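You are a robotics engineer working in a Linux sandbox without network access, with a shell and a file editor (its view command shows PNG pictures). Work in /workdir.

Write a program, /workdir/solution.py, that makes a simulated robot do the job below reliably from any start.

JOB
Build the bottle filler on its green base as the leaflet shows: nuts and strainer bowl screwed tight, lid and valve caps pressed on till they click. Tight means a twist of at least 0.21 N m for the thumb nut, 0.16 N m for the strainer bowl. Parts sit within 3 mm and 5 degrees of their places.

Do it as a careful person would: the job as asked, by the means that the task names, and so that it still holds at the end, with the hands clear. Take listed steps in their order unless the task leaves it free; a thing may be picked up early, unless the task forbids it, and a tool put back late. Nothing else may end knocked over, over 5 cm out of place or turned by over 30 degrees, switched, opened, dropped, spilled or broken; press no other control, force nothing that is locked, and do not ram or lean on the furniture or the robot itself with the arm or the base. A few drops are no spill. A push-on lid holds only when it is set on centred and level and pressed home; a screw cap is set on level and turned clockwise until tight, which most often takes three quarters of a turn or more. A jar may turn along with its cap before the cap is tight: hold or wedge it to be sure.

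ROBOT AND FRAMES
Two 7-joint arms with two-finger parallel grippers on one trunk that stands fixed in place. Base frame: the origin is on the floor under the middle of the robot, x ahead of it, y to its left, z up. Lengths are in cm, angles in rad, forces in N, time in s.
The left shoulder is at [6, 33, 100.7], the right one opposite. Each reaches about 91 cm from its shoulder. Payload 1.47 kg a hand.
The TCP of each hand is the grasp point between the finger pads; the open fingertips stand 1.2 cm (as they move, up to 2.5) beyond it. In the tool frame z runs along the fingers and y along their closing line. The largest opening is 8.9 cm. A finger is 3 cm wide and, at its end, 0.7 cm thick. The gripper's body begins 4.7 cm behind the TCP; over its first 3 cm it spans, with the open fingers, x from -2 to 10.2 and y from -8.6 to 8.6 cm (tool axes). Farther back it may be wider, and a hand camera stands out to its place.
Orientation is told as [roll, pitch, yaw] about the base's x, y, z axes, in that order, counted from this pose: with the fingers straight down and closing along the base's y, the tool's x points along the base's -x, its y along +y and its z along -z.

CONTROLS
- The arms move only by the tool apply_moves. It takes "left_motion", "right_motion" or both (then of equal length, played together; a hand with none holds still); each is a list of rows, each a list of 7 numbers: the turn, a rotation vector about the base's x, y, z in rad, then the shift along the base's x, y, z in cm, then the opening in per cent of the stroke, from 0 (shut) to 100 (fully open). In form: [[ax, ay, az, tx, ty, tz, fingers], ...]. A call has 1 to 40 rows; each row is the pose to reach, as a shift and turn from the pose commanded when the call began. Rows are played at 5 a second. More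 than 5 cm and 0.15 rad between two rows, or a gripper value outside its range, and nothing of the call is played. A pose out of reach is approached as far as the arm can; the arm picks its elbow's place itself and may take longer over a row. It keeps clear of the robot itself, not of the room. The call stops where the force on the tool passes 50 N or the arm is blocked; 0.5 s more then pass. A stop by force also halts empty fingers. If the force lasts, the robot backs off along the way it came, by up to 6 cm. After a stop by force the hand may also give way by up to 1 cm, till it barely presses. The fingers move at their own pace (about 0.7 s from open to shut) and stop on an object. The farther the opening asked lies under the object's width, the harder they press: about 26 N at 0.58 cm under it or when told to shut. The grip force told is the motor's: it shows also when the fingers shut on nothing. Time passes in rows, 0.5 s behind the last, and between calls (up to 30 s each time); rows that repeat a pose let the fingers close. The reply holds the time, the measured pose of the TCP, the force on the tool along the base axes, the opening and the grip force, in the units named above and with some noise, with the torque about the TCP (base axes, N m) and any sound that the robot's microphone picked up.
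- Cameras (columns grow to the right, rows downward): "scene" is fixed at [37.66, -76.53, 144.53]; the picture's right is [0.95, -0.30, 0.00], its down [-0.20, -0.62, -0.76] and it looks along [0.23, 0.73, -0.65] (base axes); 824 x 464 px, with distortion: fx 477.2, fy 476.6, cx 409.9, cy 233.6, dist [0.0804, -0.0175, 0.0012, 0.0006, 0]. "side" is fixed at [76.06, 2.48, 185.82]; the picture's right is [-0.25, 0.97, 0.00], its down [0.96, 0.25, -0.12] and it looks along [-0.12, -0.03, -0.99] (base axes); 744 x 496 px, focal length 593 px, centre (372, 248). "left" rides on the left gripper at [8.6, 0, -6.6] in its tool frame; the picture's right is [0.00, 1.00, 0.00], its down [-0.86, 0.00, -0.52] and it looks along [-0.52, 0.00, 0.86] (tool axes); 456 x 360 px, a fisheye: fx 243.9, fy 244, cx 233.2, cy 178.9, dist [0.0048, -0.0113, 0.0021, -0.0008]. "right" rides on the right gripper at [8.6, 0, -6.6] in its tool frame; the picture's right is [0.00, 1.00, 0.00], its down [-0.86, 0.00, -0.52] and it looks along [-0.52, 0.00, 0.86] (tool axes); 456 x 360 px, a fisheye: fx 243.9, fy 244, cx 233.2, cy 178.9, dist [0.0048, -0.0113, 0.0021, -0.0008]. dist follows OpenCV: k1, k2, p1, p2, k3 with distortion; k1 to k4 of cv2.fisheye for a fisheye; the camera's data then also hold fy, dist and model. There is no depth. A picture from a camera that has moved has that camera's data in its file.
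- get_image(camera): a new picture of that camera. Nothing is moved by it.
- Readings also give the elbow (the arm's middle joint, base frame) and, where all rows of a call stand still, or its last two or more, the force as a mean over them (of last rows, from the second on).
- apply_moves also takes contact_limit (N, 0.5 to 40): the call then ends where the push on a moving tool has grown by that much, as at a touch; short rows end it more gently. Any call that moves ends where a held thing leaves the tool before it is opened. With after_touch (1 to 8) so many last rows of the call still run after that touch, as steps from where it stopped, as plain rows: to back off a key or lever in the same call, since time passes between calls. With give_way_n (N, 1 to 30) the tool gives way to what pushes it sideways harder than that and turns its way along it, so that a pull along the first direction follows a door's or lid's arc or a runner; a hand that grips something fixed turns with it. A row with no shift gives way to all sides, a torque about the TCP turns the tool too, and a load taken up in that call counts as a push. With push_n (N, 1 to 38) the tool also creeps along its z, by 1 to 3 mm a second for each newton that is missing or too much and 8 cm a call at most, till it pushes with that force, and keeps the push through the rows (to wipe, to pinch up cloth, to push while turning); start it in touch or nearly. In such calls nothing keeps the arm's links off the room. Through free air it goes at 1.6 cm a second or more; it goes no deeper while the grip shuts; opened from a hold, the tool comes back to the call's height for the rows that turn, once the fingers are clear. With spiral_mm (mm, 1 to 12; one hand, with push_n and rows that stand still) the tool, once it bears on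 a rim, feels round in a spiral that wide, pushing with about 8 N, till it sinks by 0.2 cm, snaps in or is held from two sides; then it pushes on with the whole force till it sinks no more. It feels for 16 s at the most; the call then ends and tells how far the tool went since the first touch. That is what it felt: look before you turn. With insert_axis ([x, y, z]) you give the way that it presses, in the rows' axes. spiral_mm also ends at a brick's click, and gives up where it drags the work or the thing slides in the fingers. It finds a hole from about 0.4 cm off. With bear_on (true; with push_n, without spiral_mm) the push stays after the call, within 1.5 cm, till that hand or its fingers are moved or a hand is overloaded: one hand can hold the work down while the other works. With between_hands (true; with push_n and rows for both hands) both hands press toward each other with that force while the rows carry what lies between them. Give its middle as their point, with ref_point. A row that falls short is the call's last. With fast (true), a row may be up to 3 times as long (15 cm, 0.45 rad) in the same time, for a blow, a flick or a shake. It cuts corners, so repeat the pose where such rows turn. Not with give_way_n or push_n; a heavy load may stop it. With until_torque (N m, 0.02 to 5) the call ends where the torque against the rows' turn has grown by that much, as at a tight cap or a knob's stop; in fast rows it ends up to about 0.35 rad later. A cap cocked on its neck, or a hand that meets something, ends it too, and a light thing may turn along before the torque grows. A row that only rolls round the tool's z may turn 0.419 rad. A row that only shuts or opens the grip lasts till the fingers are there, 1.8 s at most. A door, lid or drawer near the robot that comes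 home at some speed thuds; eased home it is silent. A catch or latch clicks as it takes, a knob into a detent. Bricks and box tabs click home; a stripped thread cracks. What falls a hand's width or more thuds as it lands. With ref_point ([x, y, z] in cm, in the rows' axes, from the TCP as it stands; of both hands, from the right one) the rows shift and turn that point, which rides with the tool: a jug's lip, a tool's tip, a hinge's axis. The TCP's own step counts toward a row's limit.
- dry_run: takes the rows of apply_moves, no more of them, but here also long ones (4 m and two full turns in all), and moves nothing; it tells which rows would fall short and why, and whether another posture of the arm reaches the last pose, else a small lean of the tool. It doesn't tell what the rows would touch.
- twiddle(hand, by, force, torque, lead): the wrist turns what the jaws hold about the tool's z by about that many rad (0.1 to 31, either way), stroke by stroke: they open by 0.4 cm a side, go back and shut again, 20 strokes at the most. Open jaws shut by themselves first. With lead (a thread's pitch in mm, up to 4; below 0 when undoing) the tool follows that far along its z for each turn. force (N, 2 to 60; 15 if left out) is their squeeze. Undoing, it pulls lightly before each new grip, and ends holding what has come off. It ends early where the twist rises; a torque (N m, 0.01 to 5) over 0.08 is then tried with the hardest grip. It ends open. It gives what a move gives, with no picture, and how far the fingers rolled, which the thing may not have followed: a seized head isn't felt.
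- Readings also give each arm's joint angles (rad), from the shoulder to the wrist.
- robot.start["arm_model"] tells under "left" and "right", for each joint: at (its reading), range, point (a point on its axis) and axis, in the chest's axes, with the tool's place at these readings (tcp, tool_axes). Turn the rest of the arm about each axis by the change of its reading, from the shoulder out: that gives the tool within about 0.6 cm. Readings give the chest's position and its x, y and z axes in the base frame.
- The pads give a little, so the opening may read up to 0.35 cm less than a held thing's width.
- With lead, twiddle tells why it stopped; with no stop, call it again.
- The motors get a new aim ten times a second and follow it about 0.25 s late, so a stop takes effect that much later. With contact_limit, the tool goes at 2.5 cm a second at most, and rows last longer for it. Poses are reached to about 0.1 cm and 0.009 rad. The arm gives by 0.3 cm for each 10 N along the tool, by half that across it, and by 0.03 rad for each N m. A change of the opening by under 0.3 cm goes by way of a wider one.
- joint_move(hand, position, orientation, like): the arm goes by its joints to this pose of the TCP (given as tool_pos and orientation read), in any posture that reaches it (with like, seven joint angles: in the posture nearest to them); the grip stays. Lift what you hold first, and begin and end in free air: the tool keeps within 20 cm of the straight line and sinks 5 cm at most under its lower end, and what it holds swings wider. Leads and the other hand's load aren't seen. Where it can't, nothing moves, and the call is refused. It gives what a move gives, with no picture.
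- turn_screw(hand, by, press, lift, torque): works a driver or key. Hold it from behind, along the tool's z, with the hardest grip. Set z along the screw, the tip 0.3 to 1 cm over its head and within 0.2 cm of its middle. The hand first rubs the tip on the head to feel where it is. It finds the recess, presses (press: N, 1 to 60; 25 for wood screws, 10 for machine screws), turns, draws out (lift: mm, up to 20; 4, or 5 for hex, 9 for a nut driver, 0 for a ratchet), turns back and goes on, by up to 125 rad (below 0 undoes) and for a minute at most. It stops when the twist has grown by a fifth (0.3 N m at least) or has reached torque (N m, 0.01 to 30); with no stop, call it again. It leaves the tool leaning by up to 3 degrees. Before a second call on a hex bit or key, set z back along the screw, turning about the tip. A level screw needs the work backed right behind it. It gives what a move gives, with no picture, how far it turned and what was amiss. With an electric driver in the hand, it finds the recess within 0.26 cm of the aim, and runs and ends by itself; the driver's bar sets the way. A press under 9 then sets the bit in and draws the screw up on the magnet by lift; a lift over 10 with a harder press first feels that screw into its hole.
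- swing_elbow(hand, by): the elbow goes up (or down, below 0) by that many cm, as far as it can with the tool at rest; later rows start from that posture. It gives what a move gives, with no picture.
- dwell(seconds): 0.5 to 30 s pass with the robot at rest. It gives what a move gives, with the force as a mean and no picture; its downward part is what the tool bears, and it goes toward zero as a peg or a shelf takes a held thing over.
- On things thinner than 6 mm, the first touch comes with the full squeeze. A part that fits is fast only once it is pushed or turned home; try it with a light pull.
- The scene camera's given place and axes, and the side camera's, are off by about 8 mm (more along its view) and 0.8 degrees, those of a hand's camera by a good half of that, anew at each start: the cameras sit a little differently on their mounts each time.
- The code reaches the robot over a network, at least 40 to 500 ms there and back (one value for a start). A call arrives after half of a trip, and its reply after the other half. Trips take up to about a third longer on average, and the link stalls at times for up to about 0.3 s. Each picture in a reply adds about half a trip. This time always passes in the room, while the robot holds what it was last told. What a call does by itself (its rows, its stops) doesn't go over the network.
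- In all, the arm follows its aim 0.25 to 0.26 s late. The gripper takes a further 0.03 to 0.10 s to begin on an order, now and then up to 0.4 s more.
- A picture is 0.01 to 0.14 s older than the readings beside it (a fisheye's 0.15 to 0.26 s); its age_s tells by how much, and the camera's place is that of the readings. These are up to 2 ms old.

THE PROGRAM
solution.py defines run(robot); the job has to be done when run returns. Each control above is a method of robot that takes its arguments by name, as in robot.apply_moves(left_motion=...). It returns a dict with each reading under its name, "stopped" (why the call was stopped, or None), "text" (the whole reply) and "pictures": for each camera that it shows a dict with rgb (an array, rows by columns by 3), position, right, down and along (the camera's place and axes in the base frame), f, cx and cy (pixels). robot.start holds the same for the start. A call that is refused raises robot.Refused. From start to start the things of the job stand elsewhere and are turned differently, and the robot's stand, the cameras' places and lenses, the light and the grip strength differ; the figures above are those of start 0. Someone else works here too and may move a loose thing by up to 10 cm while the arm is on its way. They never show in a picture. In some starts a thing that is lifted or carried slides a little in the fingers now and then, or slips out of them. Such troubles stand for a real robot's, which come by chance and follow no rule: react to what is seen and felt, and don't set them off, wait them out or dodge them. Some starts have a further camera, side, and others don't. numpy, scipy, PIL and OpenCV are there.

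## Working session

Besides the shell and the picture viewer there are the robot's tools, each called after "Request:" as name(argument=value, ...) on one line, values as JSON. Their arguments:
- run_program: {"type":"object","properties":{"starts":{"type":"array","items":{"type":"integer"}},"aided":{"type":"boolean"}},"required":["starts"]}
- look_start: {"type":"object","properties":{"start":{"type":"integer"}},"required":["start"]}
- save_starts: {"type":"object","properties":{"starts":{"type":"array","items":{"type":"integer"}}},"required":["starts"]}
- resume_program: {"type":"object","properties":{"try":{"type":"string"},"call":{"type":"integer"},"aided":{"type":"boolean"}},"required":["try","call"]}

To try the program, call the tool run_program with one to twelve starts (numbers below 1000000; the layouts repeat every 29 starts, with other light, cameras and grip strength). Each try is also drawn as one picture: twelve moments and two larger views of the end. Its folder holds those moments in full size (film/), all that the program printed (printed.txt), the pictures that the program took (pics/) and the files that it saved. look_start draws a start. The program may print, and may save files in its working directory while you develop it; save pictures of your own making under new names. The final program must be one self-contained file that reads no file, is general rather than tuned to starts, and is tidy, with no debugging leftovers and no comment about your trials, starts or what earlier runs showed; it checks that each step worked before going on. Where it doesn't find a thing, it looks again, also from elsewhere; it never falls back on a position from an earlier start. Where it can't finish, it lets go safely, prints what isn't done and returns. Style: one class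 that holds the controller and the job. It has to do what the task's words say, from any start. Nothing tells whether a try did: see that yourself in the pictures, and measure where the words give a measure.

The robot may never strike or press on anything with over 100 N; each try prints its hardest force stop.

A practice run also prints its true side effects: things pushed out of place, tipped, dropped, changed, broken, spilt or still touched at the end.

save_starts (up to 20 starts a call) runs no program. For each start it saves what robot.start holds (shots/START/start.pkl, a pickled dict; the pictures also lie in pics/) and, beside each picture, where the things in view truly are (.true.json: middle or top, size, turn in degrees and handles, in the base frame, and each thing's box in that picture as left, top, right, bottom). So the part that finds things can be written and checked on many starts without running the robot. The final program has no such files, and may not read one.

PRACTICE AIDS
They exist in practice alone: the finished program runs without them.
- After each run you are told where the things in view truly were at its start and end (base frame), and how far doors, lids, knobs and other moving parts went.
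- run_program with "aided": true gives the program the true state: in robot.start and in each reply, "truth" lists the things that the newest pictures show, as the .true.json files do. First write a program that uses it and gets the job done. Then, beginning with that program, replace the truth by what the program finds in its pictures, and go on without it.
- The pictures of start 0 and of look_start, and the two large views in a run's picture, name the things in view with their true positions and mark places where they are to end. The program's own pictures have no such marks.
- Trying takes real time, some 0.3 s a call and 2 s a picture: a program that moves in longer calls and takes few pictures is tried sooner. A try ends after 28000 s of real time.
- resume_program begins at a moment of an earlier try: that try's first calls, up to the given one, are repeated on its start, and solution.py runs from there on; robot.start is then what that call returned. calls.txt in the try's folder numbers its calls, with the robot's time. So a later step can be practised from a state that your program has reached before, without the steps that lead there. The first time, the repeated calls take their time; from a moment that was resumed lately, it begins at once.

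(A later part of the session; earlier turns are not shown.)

```bash
cd /workdir && sed -n 1,270p src/d_job.py
```

```text
    # ---------------------------------------------------------------- choosing grasps

    @staticmethod
    def grasps(thing, seat):
        """Tool poses in the thing's frame that suit how it rests now and how it is to rest, each with a price,
        the cheapest first. A thing that has fallen over is built in only once it stands again."""
        sort, leans = thing.kind, np.array([lean_of(thing.pose), lean_of(seat.pose)])
        _, _, middle, _, length, half, _ = sort.solids[0]
        if leans.max() < 45:
            found = [(top_grasp(sort.width, sort.hold_above, tilt), (tilt / 16) ** 2) for tilt in range(0, 61, 5)]
            offsets = [] if seat.depth else [0.8, -0.8] + [share * length for share in (0.55, -0.55) if length > 5]
            found += [(shifted(grasp, (by, 0, 0)), price + 3) for by in offsets for grasp, price in found[::2]]
        elif length > 5 or (seat.depth and sort is not SPOUT):
            found = []
        else:
            end = np.eye(4)
            if leans.max() > 150:
                end, middle, leans = frame((0, 0, sort.height), (180, 0, 0)), sort.height - middle, 180 - leans
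            low = 0.3 + seat.depth if leans.min() < 45 else -9.0
            heights = {middle + side * max(0.0, half - 1.4) for side in (-1, 0, 1)}
            found = [(end @ side_grasp(sort.width, low, side * tilt, height, past),
                      (((tilt - leans) / 35) ** 2).sum() + abs(height - middle) / 1.5 + 3 * (past < 0.5))
                     for tilt in (30, 45, 58, 70, 80, 90, 100, 110, 122, 135, 150) for side in (1, -1)
                     for height in heights for past in (min(sort.width / 2 - 0.35, 1.3), 0.4)]
        return sorted(found, key=lambda option: option[1])

    @staticmethod
    def headroom(thing, pose, tool):
        """How far the open hand has to rise until its fingertips are clear of the thing's top."""
        tips = place(tool, hand_shape(thing.kind.width + SPREAD)[1])[:, 2].min()
        return place(pose, thing.kind.skin)[:, 2].max() - tips + 1.0

    def stance_cost(self, hand, thing, pose, grasp, depth):
        """How awkward it is for the open hand to stand round the thing at this pose and to rise from there."""
        tool, before = pose @ grasp, thing.pose
        if abs(tool[2, 1]) > 0.52 or tool[2, 2] > -0.1:
            return np.inf
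        yaw, tilt, roll = tool_angles(tool)
        spare = min(self.spare_reach(hand, shifted(tool, UP * up)) for up in (0, depth + 0.8))
        if abs(yaw - 180) > 130 or abs(roll) > 32 or tilt < -40 or spare < 0.5:
            return np.inf
        room = self.wrist_room(hand, tool)
        if room < 0.12 or abs(tool[1, 3] - self.rest_pose(other_hand(hand))[1, 3]) < 27:
            return np.inf
        rise = way_out(tool) * max(depth + 0.8, self.headroom(thing, pose, tool))
        spare = min(spare, self.spare_reach(hand, shifted(tool, rise)))
        cost = 0.5 * max(0.0, 3 - spare) ** 2 + 50 * max(0.0, 0.35 - room) ** 2
        cost += abs(yaw - 180) / 300 + (roll / 10) ** 2
        thing.pose = pose
        for share in (0, 0.35, 0.7, 1):
            gaps = self.gaps(shifted(tool, rise * share), *hand_shape(thing.kind.width + SPREAD))
            cost += (np.maximum(0, 1.8 - gaps) ** 2).sum() / (1 + 3 * share) if gaps.min() > 0.1 else np.inf
            if np.isinf(cost):
                break
        thing.pose = before
        return cost

    def can_carry(self, plan):
        start = shifted(plan.thing.pose, UP * (plan.thing.sunk + 1.5)) @ plan.grasp
        goal = shifted(plan.seat.pose @ plan.turn, UP * (plan.seat.depth + 0.8)) @ plan.grasp
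        load = Record(thing=plan.thing, grip=inverse(plan.grasp))
        return self.route(plan.hand, self.within_reach(plan.hand, start, 0.3), goal, load, any_way=True) is not None

    def plan(self, thing, seat, whim, known):
        """The cheapest way to take the thing and put it in the seat, or None. A whim varies the choice.
        known keeps the costs of stances from one call to the next."""
        sort, options = thing.kind, []
        yaws = np.arange(0, 360, 10) if sort.turns is None else np.unique((90 + np.array(sort.turns + (180,))) % 360)
        turn, spins = (yaws[None] - yaws[:, None]) % 360, np.array([frame(turn=(0, 0, yaw)) for yaw in yaws])

        def stances(hand, pose, grasps, depth):
            key = hand, pose.tobytes(), grasps[0].tobytes()
            if key not in known:
                known[key] = np.array([self.stance_cost(hand, thing, pose, grasp, depth) for grasp in grasps])
            return known[key]

        def first_sound(limit):
            options.sort(key=lambda option: option.cost)
            while options and options[0].cost < limit:
                option = options.pop(0)
                if self.can_carry(option):
                    return option
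            return None

        for grasp, price in self.grasps(thing, seat):
            best = first_sound(price + 4)
            if best:
                return best
            grasps = spins @ grasp
            for hand in HANDS:
                take = stances(hand, thing.pose, grasps, thing.sunk)
                if np.isinf(take.min()):
                    continue
                cost = price + take[:, None] + stances(hand, seat.pose, grasps, seat.depth)
                cost += np.minimum(turn, 360 - turn) / 300
                cost += whim * sum(self.random.random(shape) for shape in (1, (len(yaws), 1), len(yaws)))
                if sort.turns is not None:
                    cost[~np.isin(turn, sort.turns)] = np.inf
                i, k = np.unravel_index(cost.argmin(), cost.shape)
                options.append(Record(thing=thing, hand=hand, grasp=grasps[i], seat=seat, cost=cost[i, k],
                                      turn=frame(turn=(0, 0, turn[i, k]))))
        return first_sound(np.inf)

    def free_spots(self, thing, rest):
        """Other places on the bench, well apart, with room for the thing resting so; the near ones first."""
        spots, chosen = [], []
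        for x in np.arange(FRONT + 6, FRONT + 16, 3.0):
            for y in np.arange(-50, 44, 2.5):
                pose = frame((x, y, self.bench)) @ rest
                room = min(self.gaps(pose, thing.kind.solids, thing.kind.skin, thing, 5.0)[1:], default=5.0)
                away = np.linalg.norm(pose[:2, 3] - thing.pose[:2, 3])
                is_change = away > 4 or abs(lean_of(rest) - lean_of(thing.pose)) > 30
                if room > 3.0 and (x < 62 or abs(y) > 24) and is_change:
                    spots.append((away + 30 * max(0.0, 5 - room) + 10 * (x < FRONT + 8), pose))
        for _, pose in sorted(spots, key=lambda spot: spot[0]):
            if all(np.linalg.norm(pose[:2, 3] - other[:2, 3]) > 7 for other in chosen):
                chosen.append(pose)
        return chosen

    def better_seats(self, thing):
        """Where a thing can go that can't be built in from where it is: upright if it can be, else lying in
        the open, from where it can be stood up, or at least into the open."""
        sort, lean = thing.kind, lean_of(thing.pose)
        if sort is SPOUT:
            for slot in self.all_of(RACK)[0].pose @ [frame(at) for part, at, _ in RACK_SLOTS if part is SPOUT]:
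                if all(np.linalg.norm(other.pose[:3, 3] - slot[:3, 3]) > 2 for other in self.all_of(SPOUT)):
                    yield new_seat(slot, 6.0)
        elif lean < 125:
            yield from (new_seat(spot) for spot in self.free_spots(thing, np.eye(4))[:8])
        for rest in sort.leans[1:]:
            if lean > max(30, rest - 45):
                spots = [self.free_spots(thing, frame(turn=(0, 0, yaw)) @ resting(sort, rest))[:5]
                         for yaw in ((90, -90, 180) if rest < 180 else (0,))]
                yield from (new_seat(spot) for spot in chain(*zip(*spots)))

    def leads_on(self, thing, stop, seat):
        """Whether a thing that stood upright at this stop could be built in from there."""
        before, (thing.pose, thing.sunk) = (thing.pose, thing.sunk), (stop.pose, stop.depth)
        leads = seat is None or lean_of(stop.pose) > 45 or self.plan(thing, seat, 0.0, {}) is not None
        thing.pose, thing.sunk = before
        return leads

    # ---------------------------------------------------------------- taking and putting

    def pick(self, plan):
        """Looks at the thing from above, grips it and lifts it. Says whether the hand holds it."""
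        hand, thing, sort = plan.hand, plan.thing, plan.thing.kind
        expected = thing.pose
        above = way_out(expected @ plan.grasp) * max(3.0, self.headroom(thing, expected, expected @ plan.grasp))
        self.take_over(hand, sort.width + SPREAD)
        if not self.travel(hand, self.within_reach(hand, shifted(expected @ plan.grasp, above), 0.5)):
            return False
        view = self.look(hand)
        self.take_stock(view)
        seen = None if thing.missed else self.confirm([view], thing)
        if seen is None:
            self.miss(thing)
            return False
        thing.pose = seen.pose
        self.note("pick", hand, thing)
        if any(other.missed for other in self.things) or np.abs(step_to(expected, thing.pose)[3:]).max() > 1.0:
            return False
        pose = thing.pose @ plan.grasp
        over = self.within_reach(hand, shifted(pose, above), 0.3)
        if not (self.settle(hand, over) and self.lower(hand, pose, 8, 0.5)):
            self.rise(hand, above[2])
            return False
        self.settle(hand, pose)
        if not self.take_hold(plan):
            self.grip(hand, sort.width + SPREAD)
            self.rise(hand, above[2])
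            return False
        self.rise(hand, thing.sunk + 1.5)
        thing.sunk = 0.0
        return self.held is not None

    def take_hold(self, plan):
        """Shuts the fingers on the thing. Says whether their opening and a picture show it held as planned."""
        hand, thing, pose = plan.hand, plan.thing, plan.thing.pose
        self.grip(hand, thing.kind.width - 0.9)
        width, view = self.reading[hand + "_grip_width"], self.look(hand)
        _, turn, _, x, _, z = step_to(np.eye(4), inverse(self.tool(view)) @ pose @ plan.grasp)
        self.held = Record(thing=thing, hand=hand, grip=nudge([x, 0, z, 0, turn, 0]) @ inverse(plan.grasp),
                           width=width, seat=plan.seat, origin=new_seat(pose, thing.sunk))
        seen = self.fit_held(view)
        self.note("gripped", width, self.reading[hand + "_finger_force"], thing, seen)
        if abs(width - thing.kind.width + 0.1) > 0.35 or (seen.agree < 0.52 and seen.count > 30):
            self.held = None
            return False
        thing.pose = self.tool(view) @ self.held.grip
        thing.trace = self.traced(view, thing, seen.pose)
        return True

    def fit_held(self, view, slide=0.0, turn=0.04):
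        """Fits the held thing, which can only slide and turn between the pads, near this much lower down."""
        thing, tool = self.held.thing, self.tool(view)
        axes = tool @ frame((0, 0, fingertip(thing.kind.width) - 0.7))
        doubt = np.array([0.35, 0.02, 0.3, 0, turn, 0] if slide else [0.2, 0.02, 0.25, 0, turn, 0])
        return self.fit([view], thing, doubt, axes, shifted(tool @ self.held.grip, -slide * UP), loyal=0.08)

    def check_grip(self):
        """Measures how the thing sits in the fingers now, by the plainest change that the picture bears out.
        Says whether that is as before."""
        held = self.held
        view = self.look(held.hand)
        result, turned = self.fit_held(view, turn=0.0), self.fit_held(view)
        self.note("turned", result.agree, turned.agree, step_to(self.tool(view) @ held.grip, turned.pose) * (57, 57, 57, 1, 1, 1))
        if turned.agree > result.agree + 0.07:
            result = turned
        if result.agree < 0.68:
            slid = [self.fit_held(view, slide, turn) for turn in (0.0, 0.12) for slide in np.arange(0.01, 3.2, 0.4)]
            best = max(slid, key=lambda fit: fit.agree)
            result = best if best.agree > result.agree + 0.08 else result
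        grip = inverse(self.tool(view)) @ result.pose
        change = step_to(held.grip, grip)
        self.note("held", held.thing, self.reading[held.hand + "_grip_width"], change * (57, 57, 57, 1, 1, 1), result.agree)
        if result.agree < 0.4 or (np.linalg.norm(change[3:]) < 0.2 and np.linalg.norm(change[:3]) < 0.04):
            return True
        held.grip, held.thing.pose = grip, result.pose
        return False

    def carry(self, hand, pose):
        """Carries the held thing to a pose. It may slide on the way, so the grip is checked before each
        narrow stretch, and those are gone by feel. Says whether it got there."""
        path = None
        for _ in range(9):
            if not self.check_grip() or path is None:
                path = self.route(hand, self.aim[hand], pose @ inverse(self.held.grip), self.held)
            done = False
            if path:
                near = np.array([self.clearance(hand, step, self.held) < 2.5 for step in [self.aim[hand]] + path])
                narrow = near[:-1] | near[1:]
                head = np.append(narrow, False).argmin()
                tail = head + np.append(narrow[head:], True).argmax()
                done = self.play(hand, path[:head], contact_limit=6) and self.play(hand, path[head:tail])
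                path = path[tail:]
            if done and not path:
                return True
            if not done:
                path = None
                if not self.held or not self.rise(hand, 1.5):
                    break
        return False

    def seating(self, seat):
        """How high the held thing stands over its seat, whether it is level with it, and whether it is in."""
        self.check_grip()
        pose = self.held.thing.pose
        height, level = pose[2, 3] - seat.pose[2, 3], lean_of(inverse(seat.pose) @ pose) < (1.5 if seat.tray else 5.0)
        return height, level, self.snapped or (level and -0.4 - seat.drop < height <= seat.slack)

    def put(self, plan):
        """Carries the held thing to its seat and sets it in. If it meets a rim, it feels round for the way in;
        a long thing would only tip in the fingers by that, so it is tried again a little to each side."""
        hand, seat, thing = plan.hand, plan.seat, plan.thing
        goal, self.held.seat, self.snapped = seat.pose @ plan.turn, seat, False

        def tool_at(height, aside=(0, 0, 0)):
            return shifted(goal, UP * height + aside) @ inverse(self.held.grip)

        if not (self.carry(hand, shifted(goal, UP * (seat.depth + 0.8))) and self.settle(hand, self.aim[hand])):
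            return False
        is_long = thing.kind.hold_above > 5 and seat.depth > 0
        for aside in place(frame(turn=(0, 0, tool_angles(self.aim[hand])[0])), TRIALS if is_long else TRIALS[:1] * 4):
            self.check_grip()
            if not self.settle(hand, tool_at(seat.depth + 0.5, aside)):
                return False
            self.lower(hand, tool_at(-0.6, aside), 5, 0.2)
            if not self.held:
```

```bash
cd /workdir && sed -n 270,530p src/d_job.py
```

```text
            if not self.held:
                return False
            self.note("down", thing, step_to(goal, thing.pose) * (57, 57, 57, 1, 1, 1), self.reading[hand + "_wrist_force"])
            height, level, seated = self.seating(seat)
            if not seat.depth and level:
                return True
            if level and seat.slack < height < seat.depth + (-0.8 if is_long else 1.0) and not seated:
                self.play(hand, [self.aim[hand]] * 2, push_n=8, spiral_mm=2 if is_long else 5, insert_axis=[0, 0, -1])
                self.lose_aim(hand)
                if not self.held:
                    return False
                self.note("felt", thing, step_to(goal, thing.pose) * (57, 57, 57, 1, 1, 1), self.reading[hand + "_wrist_force"])
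                height, level, seated = self.seating(seat)
                if seated:
                    self.settle(hand, stepped(self.aim[hand], step_to(self.aim[hand], tool_at(max(height, 0))) / 2))
            if seated:
                return self.held is not None
            if seat.tray and not level:
                low_end = thing.pose[:3, 2] * (1, 1, 0)
                goal = shifted(goal, 0.15 * low_end / np.linalg.norm(low_end))
            if not self.rise(hand, seat.depth + 0.8 - height):
                return False
        return False

    def let_go(self, hand, thing, seat):
        """Opens the hand and lifts it clear. Says whether the thing is then seen in its seat."""
        if not thing.missed:
            self.held, thing.trace, thing.sunk = None, None, seat.depth
            thing.pose = shifted(seat.pose, (thing.pose[:3, 3] - seat.pose[:3, 3]) * (0.5, 0.5, 0))
            self.grip(hand, thing.kind.width + SPREAD)
            self.rise(hand, max(3.0, self.headroom(thing, thing.pose, self.aim[hand])))
            self.settle(hand, self.aim[hand])
            thing.pose = shifted(thing.pose, -seat.drop * UP)
            self.measure_placed(self.look(hand), thing, seat)
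        self.find_missed()
        off = inverse(seat.pose) @ shifted(thing.pose, seat.drop * UP)
        return np.linalg.norm(off[:3, 3]) < 0.4 and lean_of(off) < 1.6

    def measure_placed(self, view, thing, seat):
        turning = 0.01 * (thing.kind.turns is not None or lean_of(seat.pose) > 45)
        level = self.fit([view], thing, np.array([0.12, 0.12, 0, 0, 0, turning]))
        free = self.fit([view], thing, np.array([0.2, 0.2, 0.2, 0.02, 0.02, turning]), start=level.pose)
        self.note("placed", thing, level, free, seat.pose)
        if seat.tray and lean_of(free.pose) > 1.6 and free.agree > max(level.agree + 0.15, 0.58):
            thing.pose = free.pose
        elif level.agree > 0.45 and free.agree > 0.58:
            thing.pose = level.pose
        else:
            self.miss(thing)

    def put_away(self, plan):
        """Sets a thing that didn't go into its seat down again, resting as it was taken."""
        thing = plan.thing
        for seat in self.better_seats(thing):
            for yaw in sorted(thing.kind.turns or range(0, 360, 30), key=lambda yaw: min(yaw, 360 - yaw)):
                other = Record(thing=thing, hand=plan.hand, seat=seat, turn=frame(turn=(0, 0, yaw)))
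                grasp = other.turn @ inverse(self.held.grip)
                if self.stance_cost(plan.hand, thing, seat.pose, grasp, seat.depth) < np.inf:
                    if self.put(other):
                        self.let_go(plan.hand, thing, seat)
                    if not self.held:
                        return
                    break
        raise RuntimeError("can't set the " + thing.kind.name + " down")

    def carry_out(self, plan):
        """Moves a thing as planned and fastens it. Says whether it is then seen in its seat."""
        thing, seat = plan.thing, plan.seat
        self.note("plan", plan.hand, thing, thing.pose @ plan.grasp, seat.pose @ plan.turn @ plan.grasp, plan.cost)
        if not (self.pick(plan) and self.put(plan)):
            if self.held:
                self.put_away(plan)
            return False
        self.checkpoint(plan=plan)
        unpressed = new_seat(shifted(seat.pose, UP * (thing.pose[2, 3] - seat.pose[2, 3])), seat.depth)
        home = not seat.snaps or self.press_home(plan)
        return self.let_go(plan.hand, thing, seat if home else unpressed) and home

    def rearrange(self, thing, seat, whim):
        """Moves a thing to a place from where it is easier to take to its seat, or else a loose thing that
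        is in the way. Says whether the thing then stands upright there."""
        def gap(other):
            return distance(other.kind.solids, place(inverse(other.pose) @ thing.pose, thing.kind.skin)).min()

        loose = sorted((other for other in self.things if not other.built and not other.sunk), key=gap)
        for other in [thing] + [other for other in loose if other is not thing and gap(other) < 5]:
            known = {}
            for stop in self.better_seats(other):
                plan = self.plan(other, stop, whim, known)
                if plan and (other is not thing or self.leads_on(thing, stop, seat)):
                    return self.carry_out(plan) and other is thing and lean_of(thing.pose) < 45
        raise RuntimeError("can't get hold of the " + thing.kind.name)

    def install(self, sort, seat):
        """Takes a loose thing of this sort and builds it in. Once one is chosen, it stays with that one."""
        self.find_missed()
        loose, whim = self.all_of(sort, built=False), 0.0
        for _ in range(12):
            known = {}
            plans = [self.plan(thing, seat, whim, known) for thing in loose if lean_of(thing.pose) < 45]
            plan = min(filter(None, plans), key=lambda plan: plan.cost, default=None)
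            if plan and self.carry_out(plan) and (not seat.screw or self.screw_tight(plan.thing, seat, *seat.screw)):
                plan.thing.built = True
                return
            loose = [plan.thing if plan else min(loose, key=lambda thing: thing.pose[0, 3])]
            whim = 0.0 if not plan and self.rearrange(loose[0], seat, whim) else min(whim + 0.5, 2.0)
            self.find_missed()
        raise RuntimeError("can't fit the " + sort.name)

    # ---------------------------------------------------------------- fastening

    def twiddle(self, hand, by, pitch, **options):
        """Turns what is between the jaws along its thread. Says how far, and whether the twist stopped it."""
        text = self.call("twiddle", hand=hand, by=by, force=20, lead=10 * pitch * np.sign(by), **options)["text"]
        self.lose_aim(hand)
        self.note("twiddle", self.measured(hand), self.reading[hand + "_grip_width"])
        rolled = re.search(r"rolled: *(-?[\d.]+)", text)
        return abs(float(rolled.group(1))) if rolled else 0.0, "rose to the torque" in text

    def screw_tight(self, thing, seat, torque, pitch, thread):
        """Turns a part down from the start of its thread, with the hand that reaches it from straight above.
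        Says whether it went all the way and then took the torque twice running. If not, it is undone again."""
        sort, travel, stops = thing.kind, 0.0, 0
        start = frame(thing.pose[:3, 3], (0, 0, 180)) @ top_grasp(sort.width, sort.hold_above, 0)
        hand = max(HANDS, key=lambda hand: self.spare_reach(hand, start))
        above = self.within_reach(hand, shifted(start, UP * self.headroom(thing, thing.pose, start)), 0.5)
        self.take_over(hand, sort.width + SPREAD)
        if not (self.travel(hand, above) and self.lower(hand, start, 8, 0.5)):
            return False
        while stops < 2 and travel < 1.8 * thread:
            self.settle(hand, tool_frame(start[:3, 3] - UP * min(thread, travel), tool_angles(self.aim[hand])[0]))
            rolled, stopped = self.twiddle(hand, 14, pitch, torque=torque)
            stops = (stops if rolled < 1.5 else 0) + stopped
            travel += pitch * max(rolled, 0.0 if stopped else 4.0) / (2 * np.pi)
        tight = stops == 2 and travel > 0.75 * thread
        if not tight:
            self.twiddle(hand, -min(31.0, 2 * np.pi * travel / pitch + 3), pitch)
            self.grip(hand, sort.width + SPREAD)
        self.settle(hand, tool_frame(self.aim[hand][:3, 3], 180))
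        sunk = thread * tight
        return self.let_go(hand, thing, new_seat(shifted(seat.pose, -sunk * UP), seat.depth + sunk)) and tight

    def press_home(self, plan):
        """Presses the held part down; if the grip is too weak for that, with the fingertips on its top.
        Says whether it was heard to snap on."""
        hand, thing, sort = plan.hand, plan.thing, plan.thing.kind
        for force in (12, 20):
            if self.held and not self.snapped:
                self.lower(hand, shifted(self.aim[hand], -0.7 * UP), force, 0.1)
                self.note("pressed", thing, self.reading[hand + "_wrist_force"], self.reading[hand + "_finger_force"])
        if self.held and not self.snapped:
            self.held = None
            yaw, tilt, _ = tool_angles(self.aim[hand])
            top = sort.solids[0, 2] + sort.solids[0, 5]
            over = frame(plan.seat.pose[:3, 3], (0, 0, yaw)) @ top_grasp(0.4 * sort.width, top + 1.0, tilt)
            self.grip(hand, sort.width + SPREAD)
            if self.settle(hand, over):
                self.grip(hand, 0.4 * sort.width)
                self.lower(hand, shifted(over, -2.0 * UP), 25, 0.1)
                self.note("fingertips", self.measured(hand), over, self.reading[hand + "_wrist_force"])
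                self.settle(hand, over)
        return self.snapped

    # ---------------------------------------------------------------- the job

    def built_at(self, sort, y):
        """The built thing of this sort that is nearest to this place along the base."""
        at = place(self.base.pose, (0, y, 0))
        return min(self.all_of(sort, built=True), key=lambda thing: np.linalg.norm(thing.pose[:2, 3] - at[:2]))

    def toward_plan(self, pose, y):
        """The pose drawn a little toward its place on the base, so that the play of the parts doesn't add up."""
        return shifted(pose, (place(self.base.pose, (0, y, 0)) - pose[:3, 3]) * (0.35, 0.35, 0))

    def add(self, sort, holder, y, offset, z, depth, **options):
        """Builds a part in at this place along the base: at an offset and a height on its holder."""
        self.install(sort, new_seat(self.toward_plan(self.built_at(holder, y).pose @ frame((0, offset, z)), y),
                                    depth, **options))

    def fetch_nuts(self):
        """Brings the nuts to the front while the way over the base is still open."""
        for nut in sorted(self.all_of(NUT), key=lambda nut: -nut.pose[1, 3]):
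            for attempt in range(10):
                self.find_missed()
                if self.rearrange(nut, None, 0.3 * attempt):
                    break

    def add_manifold(self):
        left, right = (place(self.toward_plan(self.built_at(COLUMN, y).pose, y), (0, 0, 13)) for y in SOCKETS)
        yaw = np.degrees(np.arctan2(right[0] - left[0], left[1] - right[1]))
        self.install(MANIFOLD, new_seat(frame((left + right) / 2, (0, 0, yaw)), 4.0))

    def steps(self):
        """The job in the leaflet's order: what is to be done, and how."""
        middle = STATIONS[1]
        yield "survey", self.survey
        yield "drip pan", partial(self.add, PAN, BASE, middle, middle, PLATE, 0.55, slack=0.3, tray=True)
        yield "bottle nest", partial(self.add, NEST, PAN, middle, 0, 0.4, 1.4, tray=True)
        for y in STATIONS:
            yield "bottle", partial(self.add, BOTTLE, NEST, y, y - middle, 0.4, 2.4)
        yield "fetching the nuts", self.fetch_nuts
        for y in SOCKETS:
            yield "column", partial(self.add, COLUMN, BASE, y, y, PLATE, 3.2)
        yield "manifold", self.add_manifold
        for y in SOCKETS:
            yield "thumb nut", partial(self.add, NUT, COLUMN, y, 0, 16.31, 0.69, slack=0.44, screw=(0.3, 0.125, 0.76))
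        yield "strainer bowl", partial(self.add, BOWL, MANIFOLD, INLET, INLET, 3.15, 0.65, slack=0.35,
                                       screw=(0.24, 0.2, 0.6))
        yield "strainer", partial(self.add, STRAINER, BOWL, INLET, 0, 3.3, 2.6, slack=0.8, drop=1.35)
        yield "lid", partial(self.add, LID, BOWL, INLET, 0, 5.1, 0.9, slack=0.55, snaps=True)
        for y in STATIONS[::-1]:
            yield "spout", partial(self.add, SPOUT, MANIFOLD, y, y, 2.55 - 6.0, 6.0)
        for y in STATIONS[::-1]:
            yield "valve cap", partial(self.add, CAP, SPOUT, y, 0, 7.4, 1.2, slack=0.6, snaps=True)
        yield "last look", self.inspect

    def inspect(self):
        """Looks the finished filler over from the front. Parts that other parts hide were checked as they went in."""
        targets = place(self.base.pose, [(0, 6, 12), (0, -6, 12)])
        views = [self.look_at(hand, target, 180, 28.0, 55) for hand, target in zip(HANDS, targets)]
        views = [view for view in views if view]
        for thing in self.things:
            if thing.kind.width:
                result = self.fit(views, thing, np.array([0.1, 0.1, 0.1, 0, 0, 0]))
                self.note("inspected", thing, result)
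                if result.count > 40 and result.agree < 0.4:
                    raise RuntimeError(f"the {thing.kind.name} doesn't show in its place")

    def withdraw(self):
        """Sets down what is still held, and takes the hands clear."""
        if self.held:
            hand, thing = self.held.hand, self.held.thing
            self.lower(hand, shifted(self.aim[hand], UP * (self.bench - 0.5 - thing.pose[2, 3])), 4)
            self.held = None
            self.grip(hand, thing.kind.width + SPREAD)
        for hand in HANDS:
            self.park(hand)

    def work(self):
        """Does the job. Where it can't finish, it lets go safely and prints what isn't done."""
        steps = list(self.steps())
        try:
            for _, step in steps[self.done:]:
                step()
                self.done += 1
                self.checkpoint()
            print("Done: the bottle filler is built.")
        except Exception as trouble:
            self.note("Trace", __import__("traceback").format_exc()[-500:])
            print(f"Not done ({trouble}):", ", ".join(name for name, _ in steps[self.done:]))
        try:
            self.withdraw()
        except Exception as trouble:
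            print(f"Not done ({trouble}): taking the hands clear")


def run(robot):
    BottleFiller(robot).work()
```

```bash
cd /workdir && cat src/z_dev.py; cat build.py; cat ed.py; cat final.py
```

```text
# ---- development only
import pickle, base64, time as _time, warnings; warnings.simplefilter("ignore")
np.set_printoptions(suppress=True, precision=2, linewidth=220)
SHORT = []
QUIET = {"candidate", "view"}
def _show(x):
    if isinstance(x, Record):
        if hasattr(x, "kind"): return "%s %s%s" % (x.kind.name, _show(x.pose), _true(x))
        return "[%s agree %.2f n %d%s]" % (_show(x.pose), x.agree, x.count, " col %.2f shown %.2f" % (x.colour, x.shown) if hasattr(x, "colour") else "")
    if isinstance(x, np.ndarray) and x.shape == (4, 4):
        if x[2, 2] < -0.3: return "%s ytr %s" % (x[:3, 3], np.round(tool_angles(x), 1))
        return "%s rpy %s" % (x[:3, 3], np.round(Rotation.from_matrix(x[:3, :3]).as_euler("xyz", degrees=True), 1))
    if isinstance(x, float): return "%.2f" % x
    return str(x)
TRUTH = {"now": [], "all": {}}
NAMES = {'sample bottle': 'bottle', 'filler column': 'column', 'filling spout': 'spout'}
def _true(x):
    c = place(x.pose, (0, 0, x.kind.height / 2))
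    ts = [t for t in TRUTH["now"] if NAMES.get(t["name"], t["name"]) == x.kind.name]
    if not ts: return ""
    t = min(ts, key=lambda t: np.linalg.norm(c - t["centre"]))
    d = t["centre"] - c
    return " {T%s y%.0f t%s}" % (d, t["yaw"] + 90, t.get("tilt")) if np.linalg.norm(d) < 12 else ""
def print(*a):
    import builtins
    with open("log.txt", "a") as f: builtins.print(*a, file=f)
    if str(a[0]).startswith(("The", "Trace", "cpu", "Not", "Done")) and not (SHORT and str(a[-1]).startswith("slipped")): builtins.print(*a)
if "geo" in globals(): del print
def _note(self, *a):
    if a[0] not in QUIET: print("#%d" % getattr(self.robot, "n", 0), "%.0fs" % (self.reading or {}).get("time_s", 0), *[_show(x) for x in a])
BottleFiller.note = _note
KINDS = {k.name: k for k in (BASE, LEAFLET, RACK, PAN, NEST, BOTTLE, COLUMN, MANIFOLD, NUT, BOWL, STRAINER, LID, SPOUT, CAP)}
class Spy:
    def __init__(s, r, n=0): s.r = r; s.n = n; s.start = s.last = r.start; s.Refused = r.Refused
    def __getattr__(s, name):
        f = getattr(s.r, name)
        def g(**k):
            s.n += 1
            out = f(**k)
            if name == "get_image" and out.get("truth") is not None:
                t = out["truth"]; TRUTH["now"] = t["things"] if isinstance(t, dict) else t
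                with open("truth.pkl", "ab") as ff: pickle.dump((s.n, TRUTH["now"]), ff)
            if name == "get_image":
                h = k["camera"]
                with open("views.pkl", "ab") as ff: pickle.dump((s.n, [s.last[h + x] for x in ("_tool_pos", "_orientation", "_grip_width")]), ff)
            else:
                s.last = out
                with open("arms.pkl", "ab") as ff: pickle.dump((s.n, {k: v for k, v in out.items() if k not in ("pictures", "truth")}), ff)
                extra = [l for l in out["text"].split("\n") if not l.startswith(("left", "right", "chest", "time_s"))]
                if extra: print("#%d   > %s" % (s.n, " | ".join(extra)))
            return out
        return g
class _P(pickle.Pickler):
    def persistent_id(s, o):
        if isinstance(o, Record) and hasattr(o, "hold_above"): return o.name
        if isinstance(o, BottleFiller): return "self"
        if type(o).__name__ == "method": return "method " + o.__name__
class _U(pickle.Unpickler):
    def persistent_load(s, n): return getattr(s.j, n[7:]) if n.startswith("method ") else KINDS[n]
def _checkpoint(self, **extra):
    d = {k: v for k, v in self.__dict__.items() if k not in ("robot", "reading", "views")}
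    d["dev"] = extra
    if hasattr(self.robot, "n"):
        try:
            with open("state_%04d.pkl" % self.robot.n, "wb") as f: _P(f).dump(d)
        except Exception as e: print("Trace checkpoint", e)
BottleFiller.checkpoint = _checkpoint
def _upto(self, n):
    for _, step in list(self.steps())[self.done:n]:
        step(); self.done += 1; self.checkpoint()
BottleFiller.upto = _upto
_carry = BottleFiller.carry
def _dropping(self, hand, pose):
    thing = self.held.thing
    todo = getattr(self, "drop", {}).get(thing.kind.name)
    if todo and not getattr(thing, "dropped", False):
        share = todo.pop(0); thing.dropped = True
        if share is not None:
            path = self.route(hand, self.aim[hand], pose @ inverse(self.held.grip), self.held)
            k = max(1, int(share * len(path)))
            if k > 3: self.play(hand, path[:k - 3])
            part = path[max(0, k - 3):k + 3]
            rows = [[*step_to(self.aim[hand], p).tolist(), 100 * (self.opening[hand] if i < len(part) - 3 else self.held.width + 0.25) / STROKE] for i, p in enumerate(part)]
            self.call("apply_moves", **{hand + "_motion": rows})
            self.note("DROPPED", thing, share, part[-2] @ self.held.grip if self.held else "")
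            thing.fell = place(thing.pose, thing.kind.middle)
            if self.held: self.lose_held()
            self.checkpoint()
            return False
    return _carry(self, hand, pose)
BottleFiller.carry = _dropping
def _chaos(self, n, **drop):
    if drop: self.drop = {k.replace("_", " "): list(v) for k, v in drop.items()}
    for name, step in list(self.steps())[self.done:n]:
        try: step()
        except Exception as e:
            import traceback; print("Trace %d " % self.robot.n + name + " " + (repr(e) if isinstance(e, RuntimeError) else traceback.format_exc()[-400:]))
            self.checkpoint()
            if isinstance(e, ValueError): break
            if self.held: self.withdraw()
            self.things = [t for t in self.things if not t.missed]
        self.done += 1; self.checkpoint()
BottleFiller.chaos = _chaos
def _havoc(self, p):
    rnd = np.random.default_rng(int(1000 * self.measured("left")[0, 3]))
    drop = {k: [rnd.uniform(0.05, 0.98) if rnd.random() < p else None for _ in range(3)] for k in KINDS}
    SHORT.append(1); self.short = 4; self.chaos(22, **drop)
BottleFiller.havoc = _havoc
_look_for, _look_round, _screw = BottleFiller.look_for, BottleFiller.look_round, BottleFiller.fetch_nuts
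def _lf(self, thing):
    self.rounds = 0; _look_for(self, thing)
    if hasattr(thing, "fell"): print("The fall", self.robot.n, thing.kind.name, thing.__dict__.pop("fell").round(0), place(thing.pose, thing.kind.middle).round(0), "lean %.0f" % lean_of(thing.pose))
def _lr(self, *a):
    self.rounds = getattr(self, "rounds", 0) + 1
    if self.rounds > getattr(self, "short", 99): raise RuntimeError("short search " + str([t.fell.round(0) for t in self.things if hasattr(t, "fell")]))
    return _look_round(self, *a)
def _fn(self):
    _screw(self)
    for t in self.all_of(NUT): t.dropped = False
    if hasattr(self, "short"): self.drop["thumb nut"] = list(self.random.uniform(0.05, 0.98, 2))
BottleFiller.look_for, BottleFiller.look_round, BottleFiller.fetch_nuts = _lf, _lr, _fn
def restore(robot, blob):
    import io
    j = BottleFiller.__new__(BottleFiller)
    u = _U(io.BytesIO(blob)); u.j = j; j.__dict__.update(u.load()); j.robot = robot; j.reading = robot.start
    return j
RESUME = None
FRESH = "j.work()"
def run(robot):
    if RESUME:
        j = restore(Spy(robot, RESUME[0]), base64.b64decode(RESUME[1]))
        code = RESUME[2]
    else:
        j = BottleFiller(Spy(robot)); code = FRESH
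    try:
        exec(code, dict(globals(), j=j))
    except Exception:
        import traceback; print("Trace " + traceback.format_exc()[-600:]); j.checkpoint()
    print("cpu", _time.process_time(), "sim", j.reading["time_s"], "calls", j.robot.n)
"""build.py [run call [code-or-file]]  -> solution.py with the development aids"""
import sys,glob,base64,os
s=''.join(open(f).read() for f in sorted(glob.glob('/workdir/src/[a-z]_*.py')))
if len(sys.argv)==2: s=s.replace('FRESH = "j.work()"','FRESH = %r'%sys.argv[1])
if len(sys.argv)>2:
    f=[f for f in sorted(glob.glob('/workdir/runs/%s/state_*.pkl'%sys.argv[1])) if int(f[-8:-4])<=int(sys.argv[2])][-1]
    code=sys.argv[3] if len(sys.argv)>3 else "j.work()"
    if os.path.exists(code): code=open(code).read()
    s=s.replace('RESUME = None','RESUME = %r'%((int(sys.argv[2]),base64.b64encode(open(f,'rb').read()).decode(),code),))
open('/workdir/solution.py','w').write(s)
compile(s,'solution.py','exec')
def sub(p,a,b,n=1):
    p='/workdir/src/'+p.replace('.py','')+'.py'; s=open(p).read(); assert s.count(a)>=1,(p,a); assert n is None or s.count(a)==n,(p,a,s.count(a)); open(p,'w').write(s.replace(a,b))
def between(p,a,b,new):
    p='/workdir/src/'+p.replace('.py','')+'.py'; s=open(p).read(); i=s.index(a); k=s.index(b,i) if b else len(s); open(p,'w').write(s[:i]+new+s[k:])
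"""final.py -> solution.py without the development aids"""
import glob,re,ast
s=''.join(open(f).read() for f in sorted(glob.glob('/workdir/src/[a-y]_*.py')))
out=[l for l in s.split('\n') if not re.match(r'\s*(self\.(note|checkpoint)\(|self\.results = )',l)]
s='\n'.join(out)
ast.parse(s); open('/workdir/solution.py','w').write(s)
for i,l in enumerate(out):
    if len(l)>120: print(i+1,len(l),l.strip()[:70])
print(len(out),'lines')
```

```bash
cd /workdir && sed -n 1,260p src/b_see.py
```

```text
class BottleFiller:
    """Sees, moves the arms and does the job."""

    def __init__(self, robot):
        self.robot = robot
        self.reading = robot.start
        self.random = np.random.default_rng(0)
        self.bench = 74.0
        self.region = (48, 92, -58, 56)
        self.things = []
        self.base = None
        self.done = 0
        self.arm_error = {hand: np.zeros(3) for hand in HANDS}
        self.mount = {hand: inverse(self.measured(hand)) @ self.camera_pose(robot.start["pictures"][hand])
                      for hand in HANDS}
        self.aim = {hand: self.measured(hand) for hand in HANDS}
        self.samples = {hand: 1 for hand in HANDS}
        self.shoulder = {hand: np.add(robot.start["chest position"], SHOULDERS[hand]) for hand in HANDS}
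        self.opening = {hand: STROKE for hand in HANDS}
        self.held = None
        self.snapped = False

    # ---------------------------------------------------------------- pictures

    def measured(self, hand):
        roll, tilt, yaw = np.degrees(self.reading[hand + "_orientation"])
        return tool_frame(self.reading[hand + "_tool_pos"] + self.arm_error[hand], yaw, tilt, roll)

    @staticmethod
    def camera_pose(picture):
        axes = np.array([picture["right"], picture["down"], picture["along"]]).T
        return nudge([*picture["position"], *Rotation.from_matrix(axes).as_rotvec()])

    def look(self, hand):
        picture = self.robot.get_image(camera=hand)["pictures"][hand]
        told = shifted(self.measured(hand), -self.arm_error[hand])
        return self.make_view(hand, picture, told, self.reading[hand + "_grip_width"])

    def make_view(self, hand, picture, told, opening):
        """A picture prepared for use. told is the hand's pose as the robot told it."""
        rgb = np.asarray(picture["rgb"], np.float32)
        rows, columns = np.indices(rgb.shape[:2])
        u, v = (columns - picture["cx"]) / picture["f"], (rows - picture["cy"]) / picture["f"]
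        angle = np.hypot(u, v)
        lit = angle < 0.95
        lit[:4] = lit[-4:] = lit[:, :4] = lit[:, -4:] = False
        view = Record(hand=hand, lens=picture, told=told, lit=lit,
                      rays=np.stack([u, v, np.cos(angle) / np.sinc(angle / np.pi)], -1),
                      fingers=np.array(hand_solids(opening)[:11], float),
                      tone=cv2.GaussianBlur(np.sqrt(rgb * 255), (0, 0), 0.6))
        wood = self.on_bench(self.ground(view)) & self.open_pixels(view)
        view.colours = self.sort_colours(rgb, wood if wood.sum() > 300 else lit)
        return view

    @staticmethod
    def sort_colours(rgb, wood):
        """Masks of the parts' colours, judged against the bench's wood so that the light doesn't matter."""
        ratio = np.log(cv2.GaussianBlur(rgb, (0, 0), 0.7) + 6)
        tint = ratio - ratio.mean(2, keepdims=True)
        odd = np.linalg.norm(tint[wood] - np.median(tint[wood], axis=0), axis=1)
        ratio -= np.median(ratio[wood][odd <= np.median(odd)], axis=0)
        light, red, blue = ratio.mean(2), ratio[..., 0] - ratio[..., 1], ratio[..., 2] - ratio[..., 1]
        white = (light > 0.02) & (blue > 0.07) & (red > -0.2) & (red < -0.02)
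        return {"red": (red > 0.3) & (blue > 0.04),
                "orange": (red > 0.24) & (blue < -0.02) & (red > -0.45 * blue),
                "brass": (blue < -0.35) & (red < -0.45 * blue),
                "brown": (red > 0.08) & (red < 0.4) & (blue < -0.05) & (light < -0.1),
                "green": (red < -0.24) & (blue < 0.18),
                "blue": (red < -0.2) & (blue > 0.37),
                "pale": (red < -0.13) & (blue > 0.17) & (blue < 0.52) & (light > -0.6),
                "dark": (light < -0.33) & (np.abs(red + 0.08) < 0.14) & ((blue > 0.05) | (light < -1.1)),
                "steel": (np.abs(red + 0.06) < 0.16) & (blue > 0.045) & (light > -0.3),
                "white": white,
                "paper": cv2.morphologyEx(white.astype(np.uint8), cv2.MORPH_CLOSE, np.ones((15, 15))) > 0}

    def tool(self, view):
        """Where the hand was when its camera took the picture."""
        return shifted(view.told, self.arm_error[view.hand])

    def eye(self, view):
        return self.tool(view) @ self.mount[view.hand]

    def ground(self, view):
        """Where the ray of each pixel meets the plane of the bench."""
        eye = self.eye(view)
        rays = view.rays @ eye[:3, :3].T
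        return eye[:3, 3] + rays * (self.bench - eye[2, 3]) / np.minimum(rays[..., 2:], -0.01)

    @staticmethod
    def on_bench(points):
        return (np.abs(points[..., :2] - (FRONT + 20, 0)) < (19.5, 54)).all(-1)

    def project(self, view, points):
        x, y, z = np.moveaxis(place(inverse(self.eye(view)), points), -1, 0)
        across = np.sqrt(x * x + y * y) + 1e-9
        angle = np.arctan2(across, z)
        lens, square = view.lens, np.minimum(angle, 1.3) ** 2
        k1, k2, k3, k4 = lens["dist"]
        bent = angle * (1 + square * (k1 + square * (k2 + square * (k3 + square * k4)))) / across
        return np.stack([lens["f"] * x * bent + lens["cx"], lens["fy"] * y * bent + lens["cy"]], -1)

    @staticmethod
    def pick_pixels(mask, pixels):
        pixels = np.rint(pixels).astype(int)
        return mask[np.clip(pixels[..., 1], 0, mask.shape[0] - 1), np.clip(pixels[..., 0], 0, mask.shape[1] - 1)]

    def in_sight(self, view, points, of):
        """Which points of a thing the camera sees past the fingers and other things. The bowl shows what it holds."""
        eye = self.eye(view)[:3, 3]
        seen = self.pick_pixels(view.lit, self.project(view, points))
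        blocks = [(view.fingers, self.tool(view), 0.12)]
        blocks += [(thing.kind.solids, thing.pose, -0.05) for thing in self.things
                   if thing is not of and not thing.missed and not (thing.kind is BOWL and of.kind is STRAINER)]
        for solids, pose, grow in blocks:
            back = inverse(pose)
            seen &= blocked(solids, place(back, eye), place(back, points), grow) == 0
        return seen

    # ---------------------------------------------------------------- measuring by edges

    def visible_edges(self, view, thing, pose):
        """The thing's edges and outlines that this view shows, in the thing's frame."""
        if thing.trace is not None:
            return thing.trace
        eye = place(inverse(pose), self.eye(view)[:3, 3])
        edges, away = [thing.kind.edges], np.hypot(eye[0], eye[1])
        for radius, z0, z1 in thing.kind.walls:
            for side in (-1, 1) if away > 1.5 * radius else ():
                angle = np.arctan2(eye[1], eye[0]) + side * np.arccos(radius / away)
                x, y = radius * np.cos(angle), radius * np.sin(angle)
                edges.append(line((x, y, z0), (x, y, z1), 0.25))
        edges = np.vstack(edges)
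        shown = blocked(thing.kind.solids, eye, edges[:, :3], -0.16) == 0
        return edges[shown & self.in_sight(view, place(pose, edges[:, :3]), thing)]

    def edge_profiles(self, view, edges, pose, reach):
        """The picture's contrast across each edge point, in half pixels out to reach on both sides."""
        pixels = self.project(view, place(pose, edges[:, :3]))
        along = self.project(view, place(pose, edges[:, :3] + 0.02 * edges[:, 3:])) - pixels
        along /= np.linalg.norm(along, axis=1, keepdims=True) + 1e-9
        across = along[:, ::-1] * (-1, 1)
        steps = np.arange(-2 * reach - 1, 2 * reach + 2) / 2
        tone = 0
        for side in (-1, 0, 1):
            at = ((pixels + side * along)[:, None] + across[:, None] * steps[:, None]).astype(np.float32)
            tone = tone + cv2.remap(view.tone, at[..., 0], at[..., 1], cv2.INTER_LINEAR) / 3
        return pixels, across, np.linalg.norm(tone[:, 2:] - tone[:, :-2], axis=2)

    def match_edges(self, view, edges, pose, reach):
        """The nearest clear edge of the picture for each point: pixel, normal and whether there is one."""
        pixels, across, contrast = self.edge_profiles(view, edges, pose, reach)
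        steps = np.arange(-2 * reach + 1, 2 * reach) / 2
        before, here, after = contrast[:, :-2], contrast[:, 1:-1], contrast[:, 2:]
        peaks = here * (here >= np.maximum(before, after)) * (here > 3) * np.exp(-1.4 * (steps / reach) ** 2)
        best = np.arange(len(edges)), peaks.argmax(1)
        bend = before[best] - 2 * here[best] + after[best] - 1e-9
        offset = steps[best[1]] + np.clip(0.25 * (before[best] - after[best]) / bend, -0.5, 0.5)
        return pixels + across * offset[:, None], across, peaks.max(1) > 0

    def fit(self, views, thing, doubt, axes=None, start=None, loyal=0.0):
        """Fits a thing's edges to pictures. doubt says how far it may have shifted and turned along
        the axes (the base's, at the thing's middle, unless given). Returns the pose and the share of
        its edge points that agree. A pose away from the start has to agree better by loyal."""
        start = thing.pose if start is None else start
        axes = frame(place(start, thing.kind.solids[0, :3])) if axes is None else axes
        free = np.diag(doubt)[np.flatnonzero(doubt)]
        local = inverse(axes) @ start

        def posed(amounts):
            return axes @ nudge(amounts @ free) @ local

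        def sighted(amounts):
            seen = [(view, self.visible_edges(view, thing, posed(amounts))) for view in views]
            return [(view, edges) for view, edges in seen if len(edges) >= 12]

        def gather(measure, seen, amounts, reach):
            parts = [measure(view, edges, posed(amounts), reach) for view, edges in seen]
            return [np.concatenate(part) for part in zip(*parts)]

        def slopes(seen, amounts, across):
            poses = [posed(amounts + step) for step in np.vstack([0 * amounts, 0.01 * np.eye(len(free))])]
            pixels = np.hstack([self.project(view, [place(pose, edges[:, :3]) for pose in poses])
                                for view, edges in seen])
            return ((pixels[1:] - pixels[0]) * across).sum(2).T / 0.01, pixels[0]

        def sampled(amounts):
            for scale in (1.0, 0.4, 0.15):
                seen = sighted(amounts)
                if not seen:
                    break
                _, across, contrast = gather(self.edge_profiles, seen, amounts, 24)
                slope, _ = slopes(seen, amounts, across)
                blur = max(0.6, scale * np.median(np.linalg.norm(slope, axis=1)) / 5)
                contrast = gaussian_filter1d(contrast / (contrast + 15), 2 * blur, axis=1)
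                trials = scale * self.random.normal(size=(300 * len(free), len(free)))
                trials[0] = 0
                steps = np.clip(np.rint(48 + 2 * trials @ slope.T).astype(int), 0, 96)
                score = contrast[np.arange(len(slope)), steps].mean(1) - 0.003 * ((amounts + trials) ** 2).sum(1)
                amounts = amounts + trials[score.argmax()]
            return amounts

        def refined(amounts):
            seen = sighted(amounts)
            if not seen:
                return Record(pose=start, agree=0.0, count=0)
            for reach in (3, 2, 2):
                found, across, good = gather(self.match_edges, seen, amounts, reach)
                for _ in range(3):
                    slope, pixels = slopes(seen, amounts, across)
                    miss = ((found - pixels) * across).sum(1)
                    weight = good / (1 + (miss / 0.7) ** 2)
                    normal = slope.T @ (slope * weight[:, None]) + np.eye(len(free))
                    amounts = amounts + np.linalg.solve(normal, slope.T @ (weight * miss) - amounts)
            return Record(pose=posed(amounts), agree=np.mean(good & (np.abs(miss) < 1.1)), count=len(miss))

        near, far = refined(np.zeros(len(free))), refined(sampled(np.zeros(len(free))))
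        return far if far.agree > near.agree + loyal else near

    def fit_standing(self, views, thing):
        """Fits a thing that keeps its height and its lean."""
        size, turn = max(0.35, thing.kind.solids[0, 4] / 25), 0.03 * (thing.kind.turns is not None)
        if thing.kind.width and 10 < lean_of(thing.pose) < 170:
            size, turn = 0.5, 0.1
        doubt = np.array([size, size, 0, 0, 0, turn])
        return self.fit(views, thing, doubt, start=self.fit(views, thing, doubt).pose)

    def fit_shifted(self, views, thing):
        """Fits a standing thing. A long one shows nearly the same edges when it is shifted along itself."""
        first = best = self.fit_standing(views, thing)
        for shift in np.arange(-10, 11, 1.25) if thing.kind.solids[0, 4] > 5 else ():
            other = self.fit(views, thing, np.array([0.4, 0.4, 0, 0, 0, 0.02]), start=first.pose @ frame((0, shift, 0)))
            if other.agree > max(best.agree, first.agree + 0.04) and other.count > 0.7 * first.count:
                best = other
        return best

    def traced(self, view, thing, pose):
        """The edges that this view shows of the thing near the pose, just where it shows them."""
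        edges = self.visible_edges(view, thing, pose)
        found, across, good = self.match_edges(view, edges, pose, 2)
        points, along = place(pose, edges[:, :3]), edges[:, 3:] @ pose[:3, :3].T
        sideways = np.cross(along, points - self.eye(view)[:3, 3])
        sideways /= np.linalg.norm(sideways, axis=1, keepdims=True)
        pixels = self.project(view, points)
        rate = ((self.project(view, points + 0.01 * sideways) - pixels) * across).sum(1) / 0.01
        points += sideways * (((found - pixels) * across).sum(1) / rate)[:, None]
        return np.hstack([place(inverse(thing.pose), points), along @ thing.pose[:3, :3]])[good]

    def colour_share(self, view, thing, pose):
        """How much of the thing's patch has its colour in this view; None if the view hardly shows it."""
        core = place(pose, thing.kind.core)
        shown = self.in_sight(view, core, thing)
        if shown.mean() < 0.5:
            return None
        return self.pick_pixels(view.colours[thing.kind.colour], self.project(view, core[shown])).mean()

    # ---------------------------------------------------------------- finding by colour

    def covers(self, view):
```

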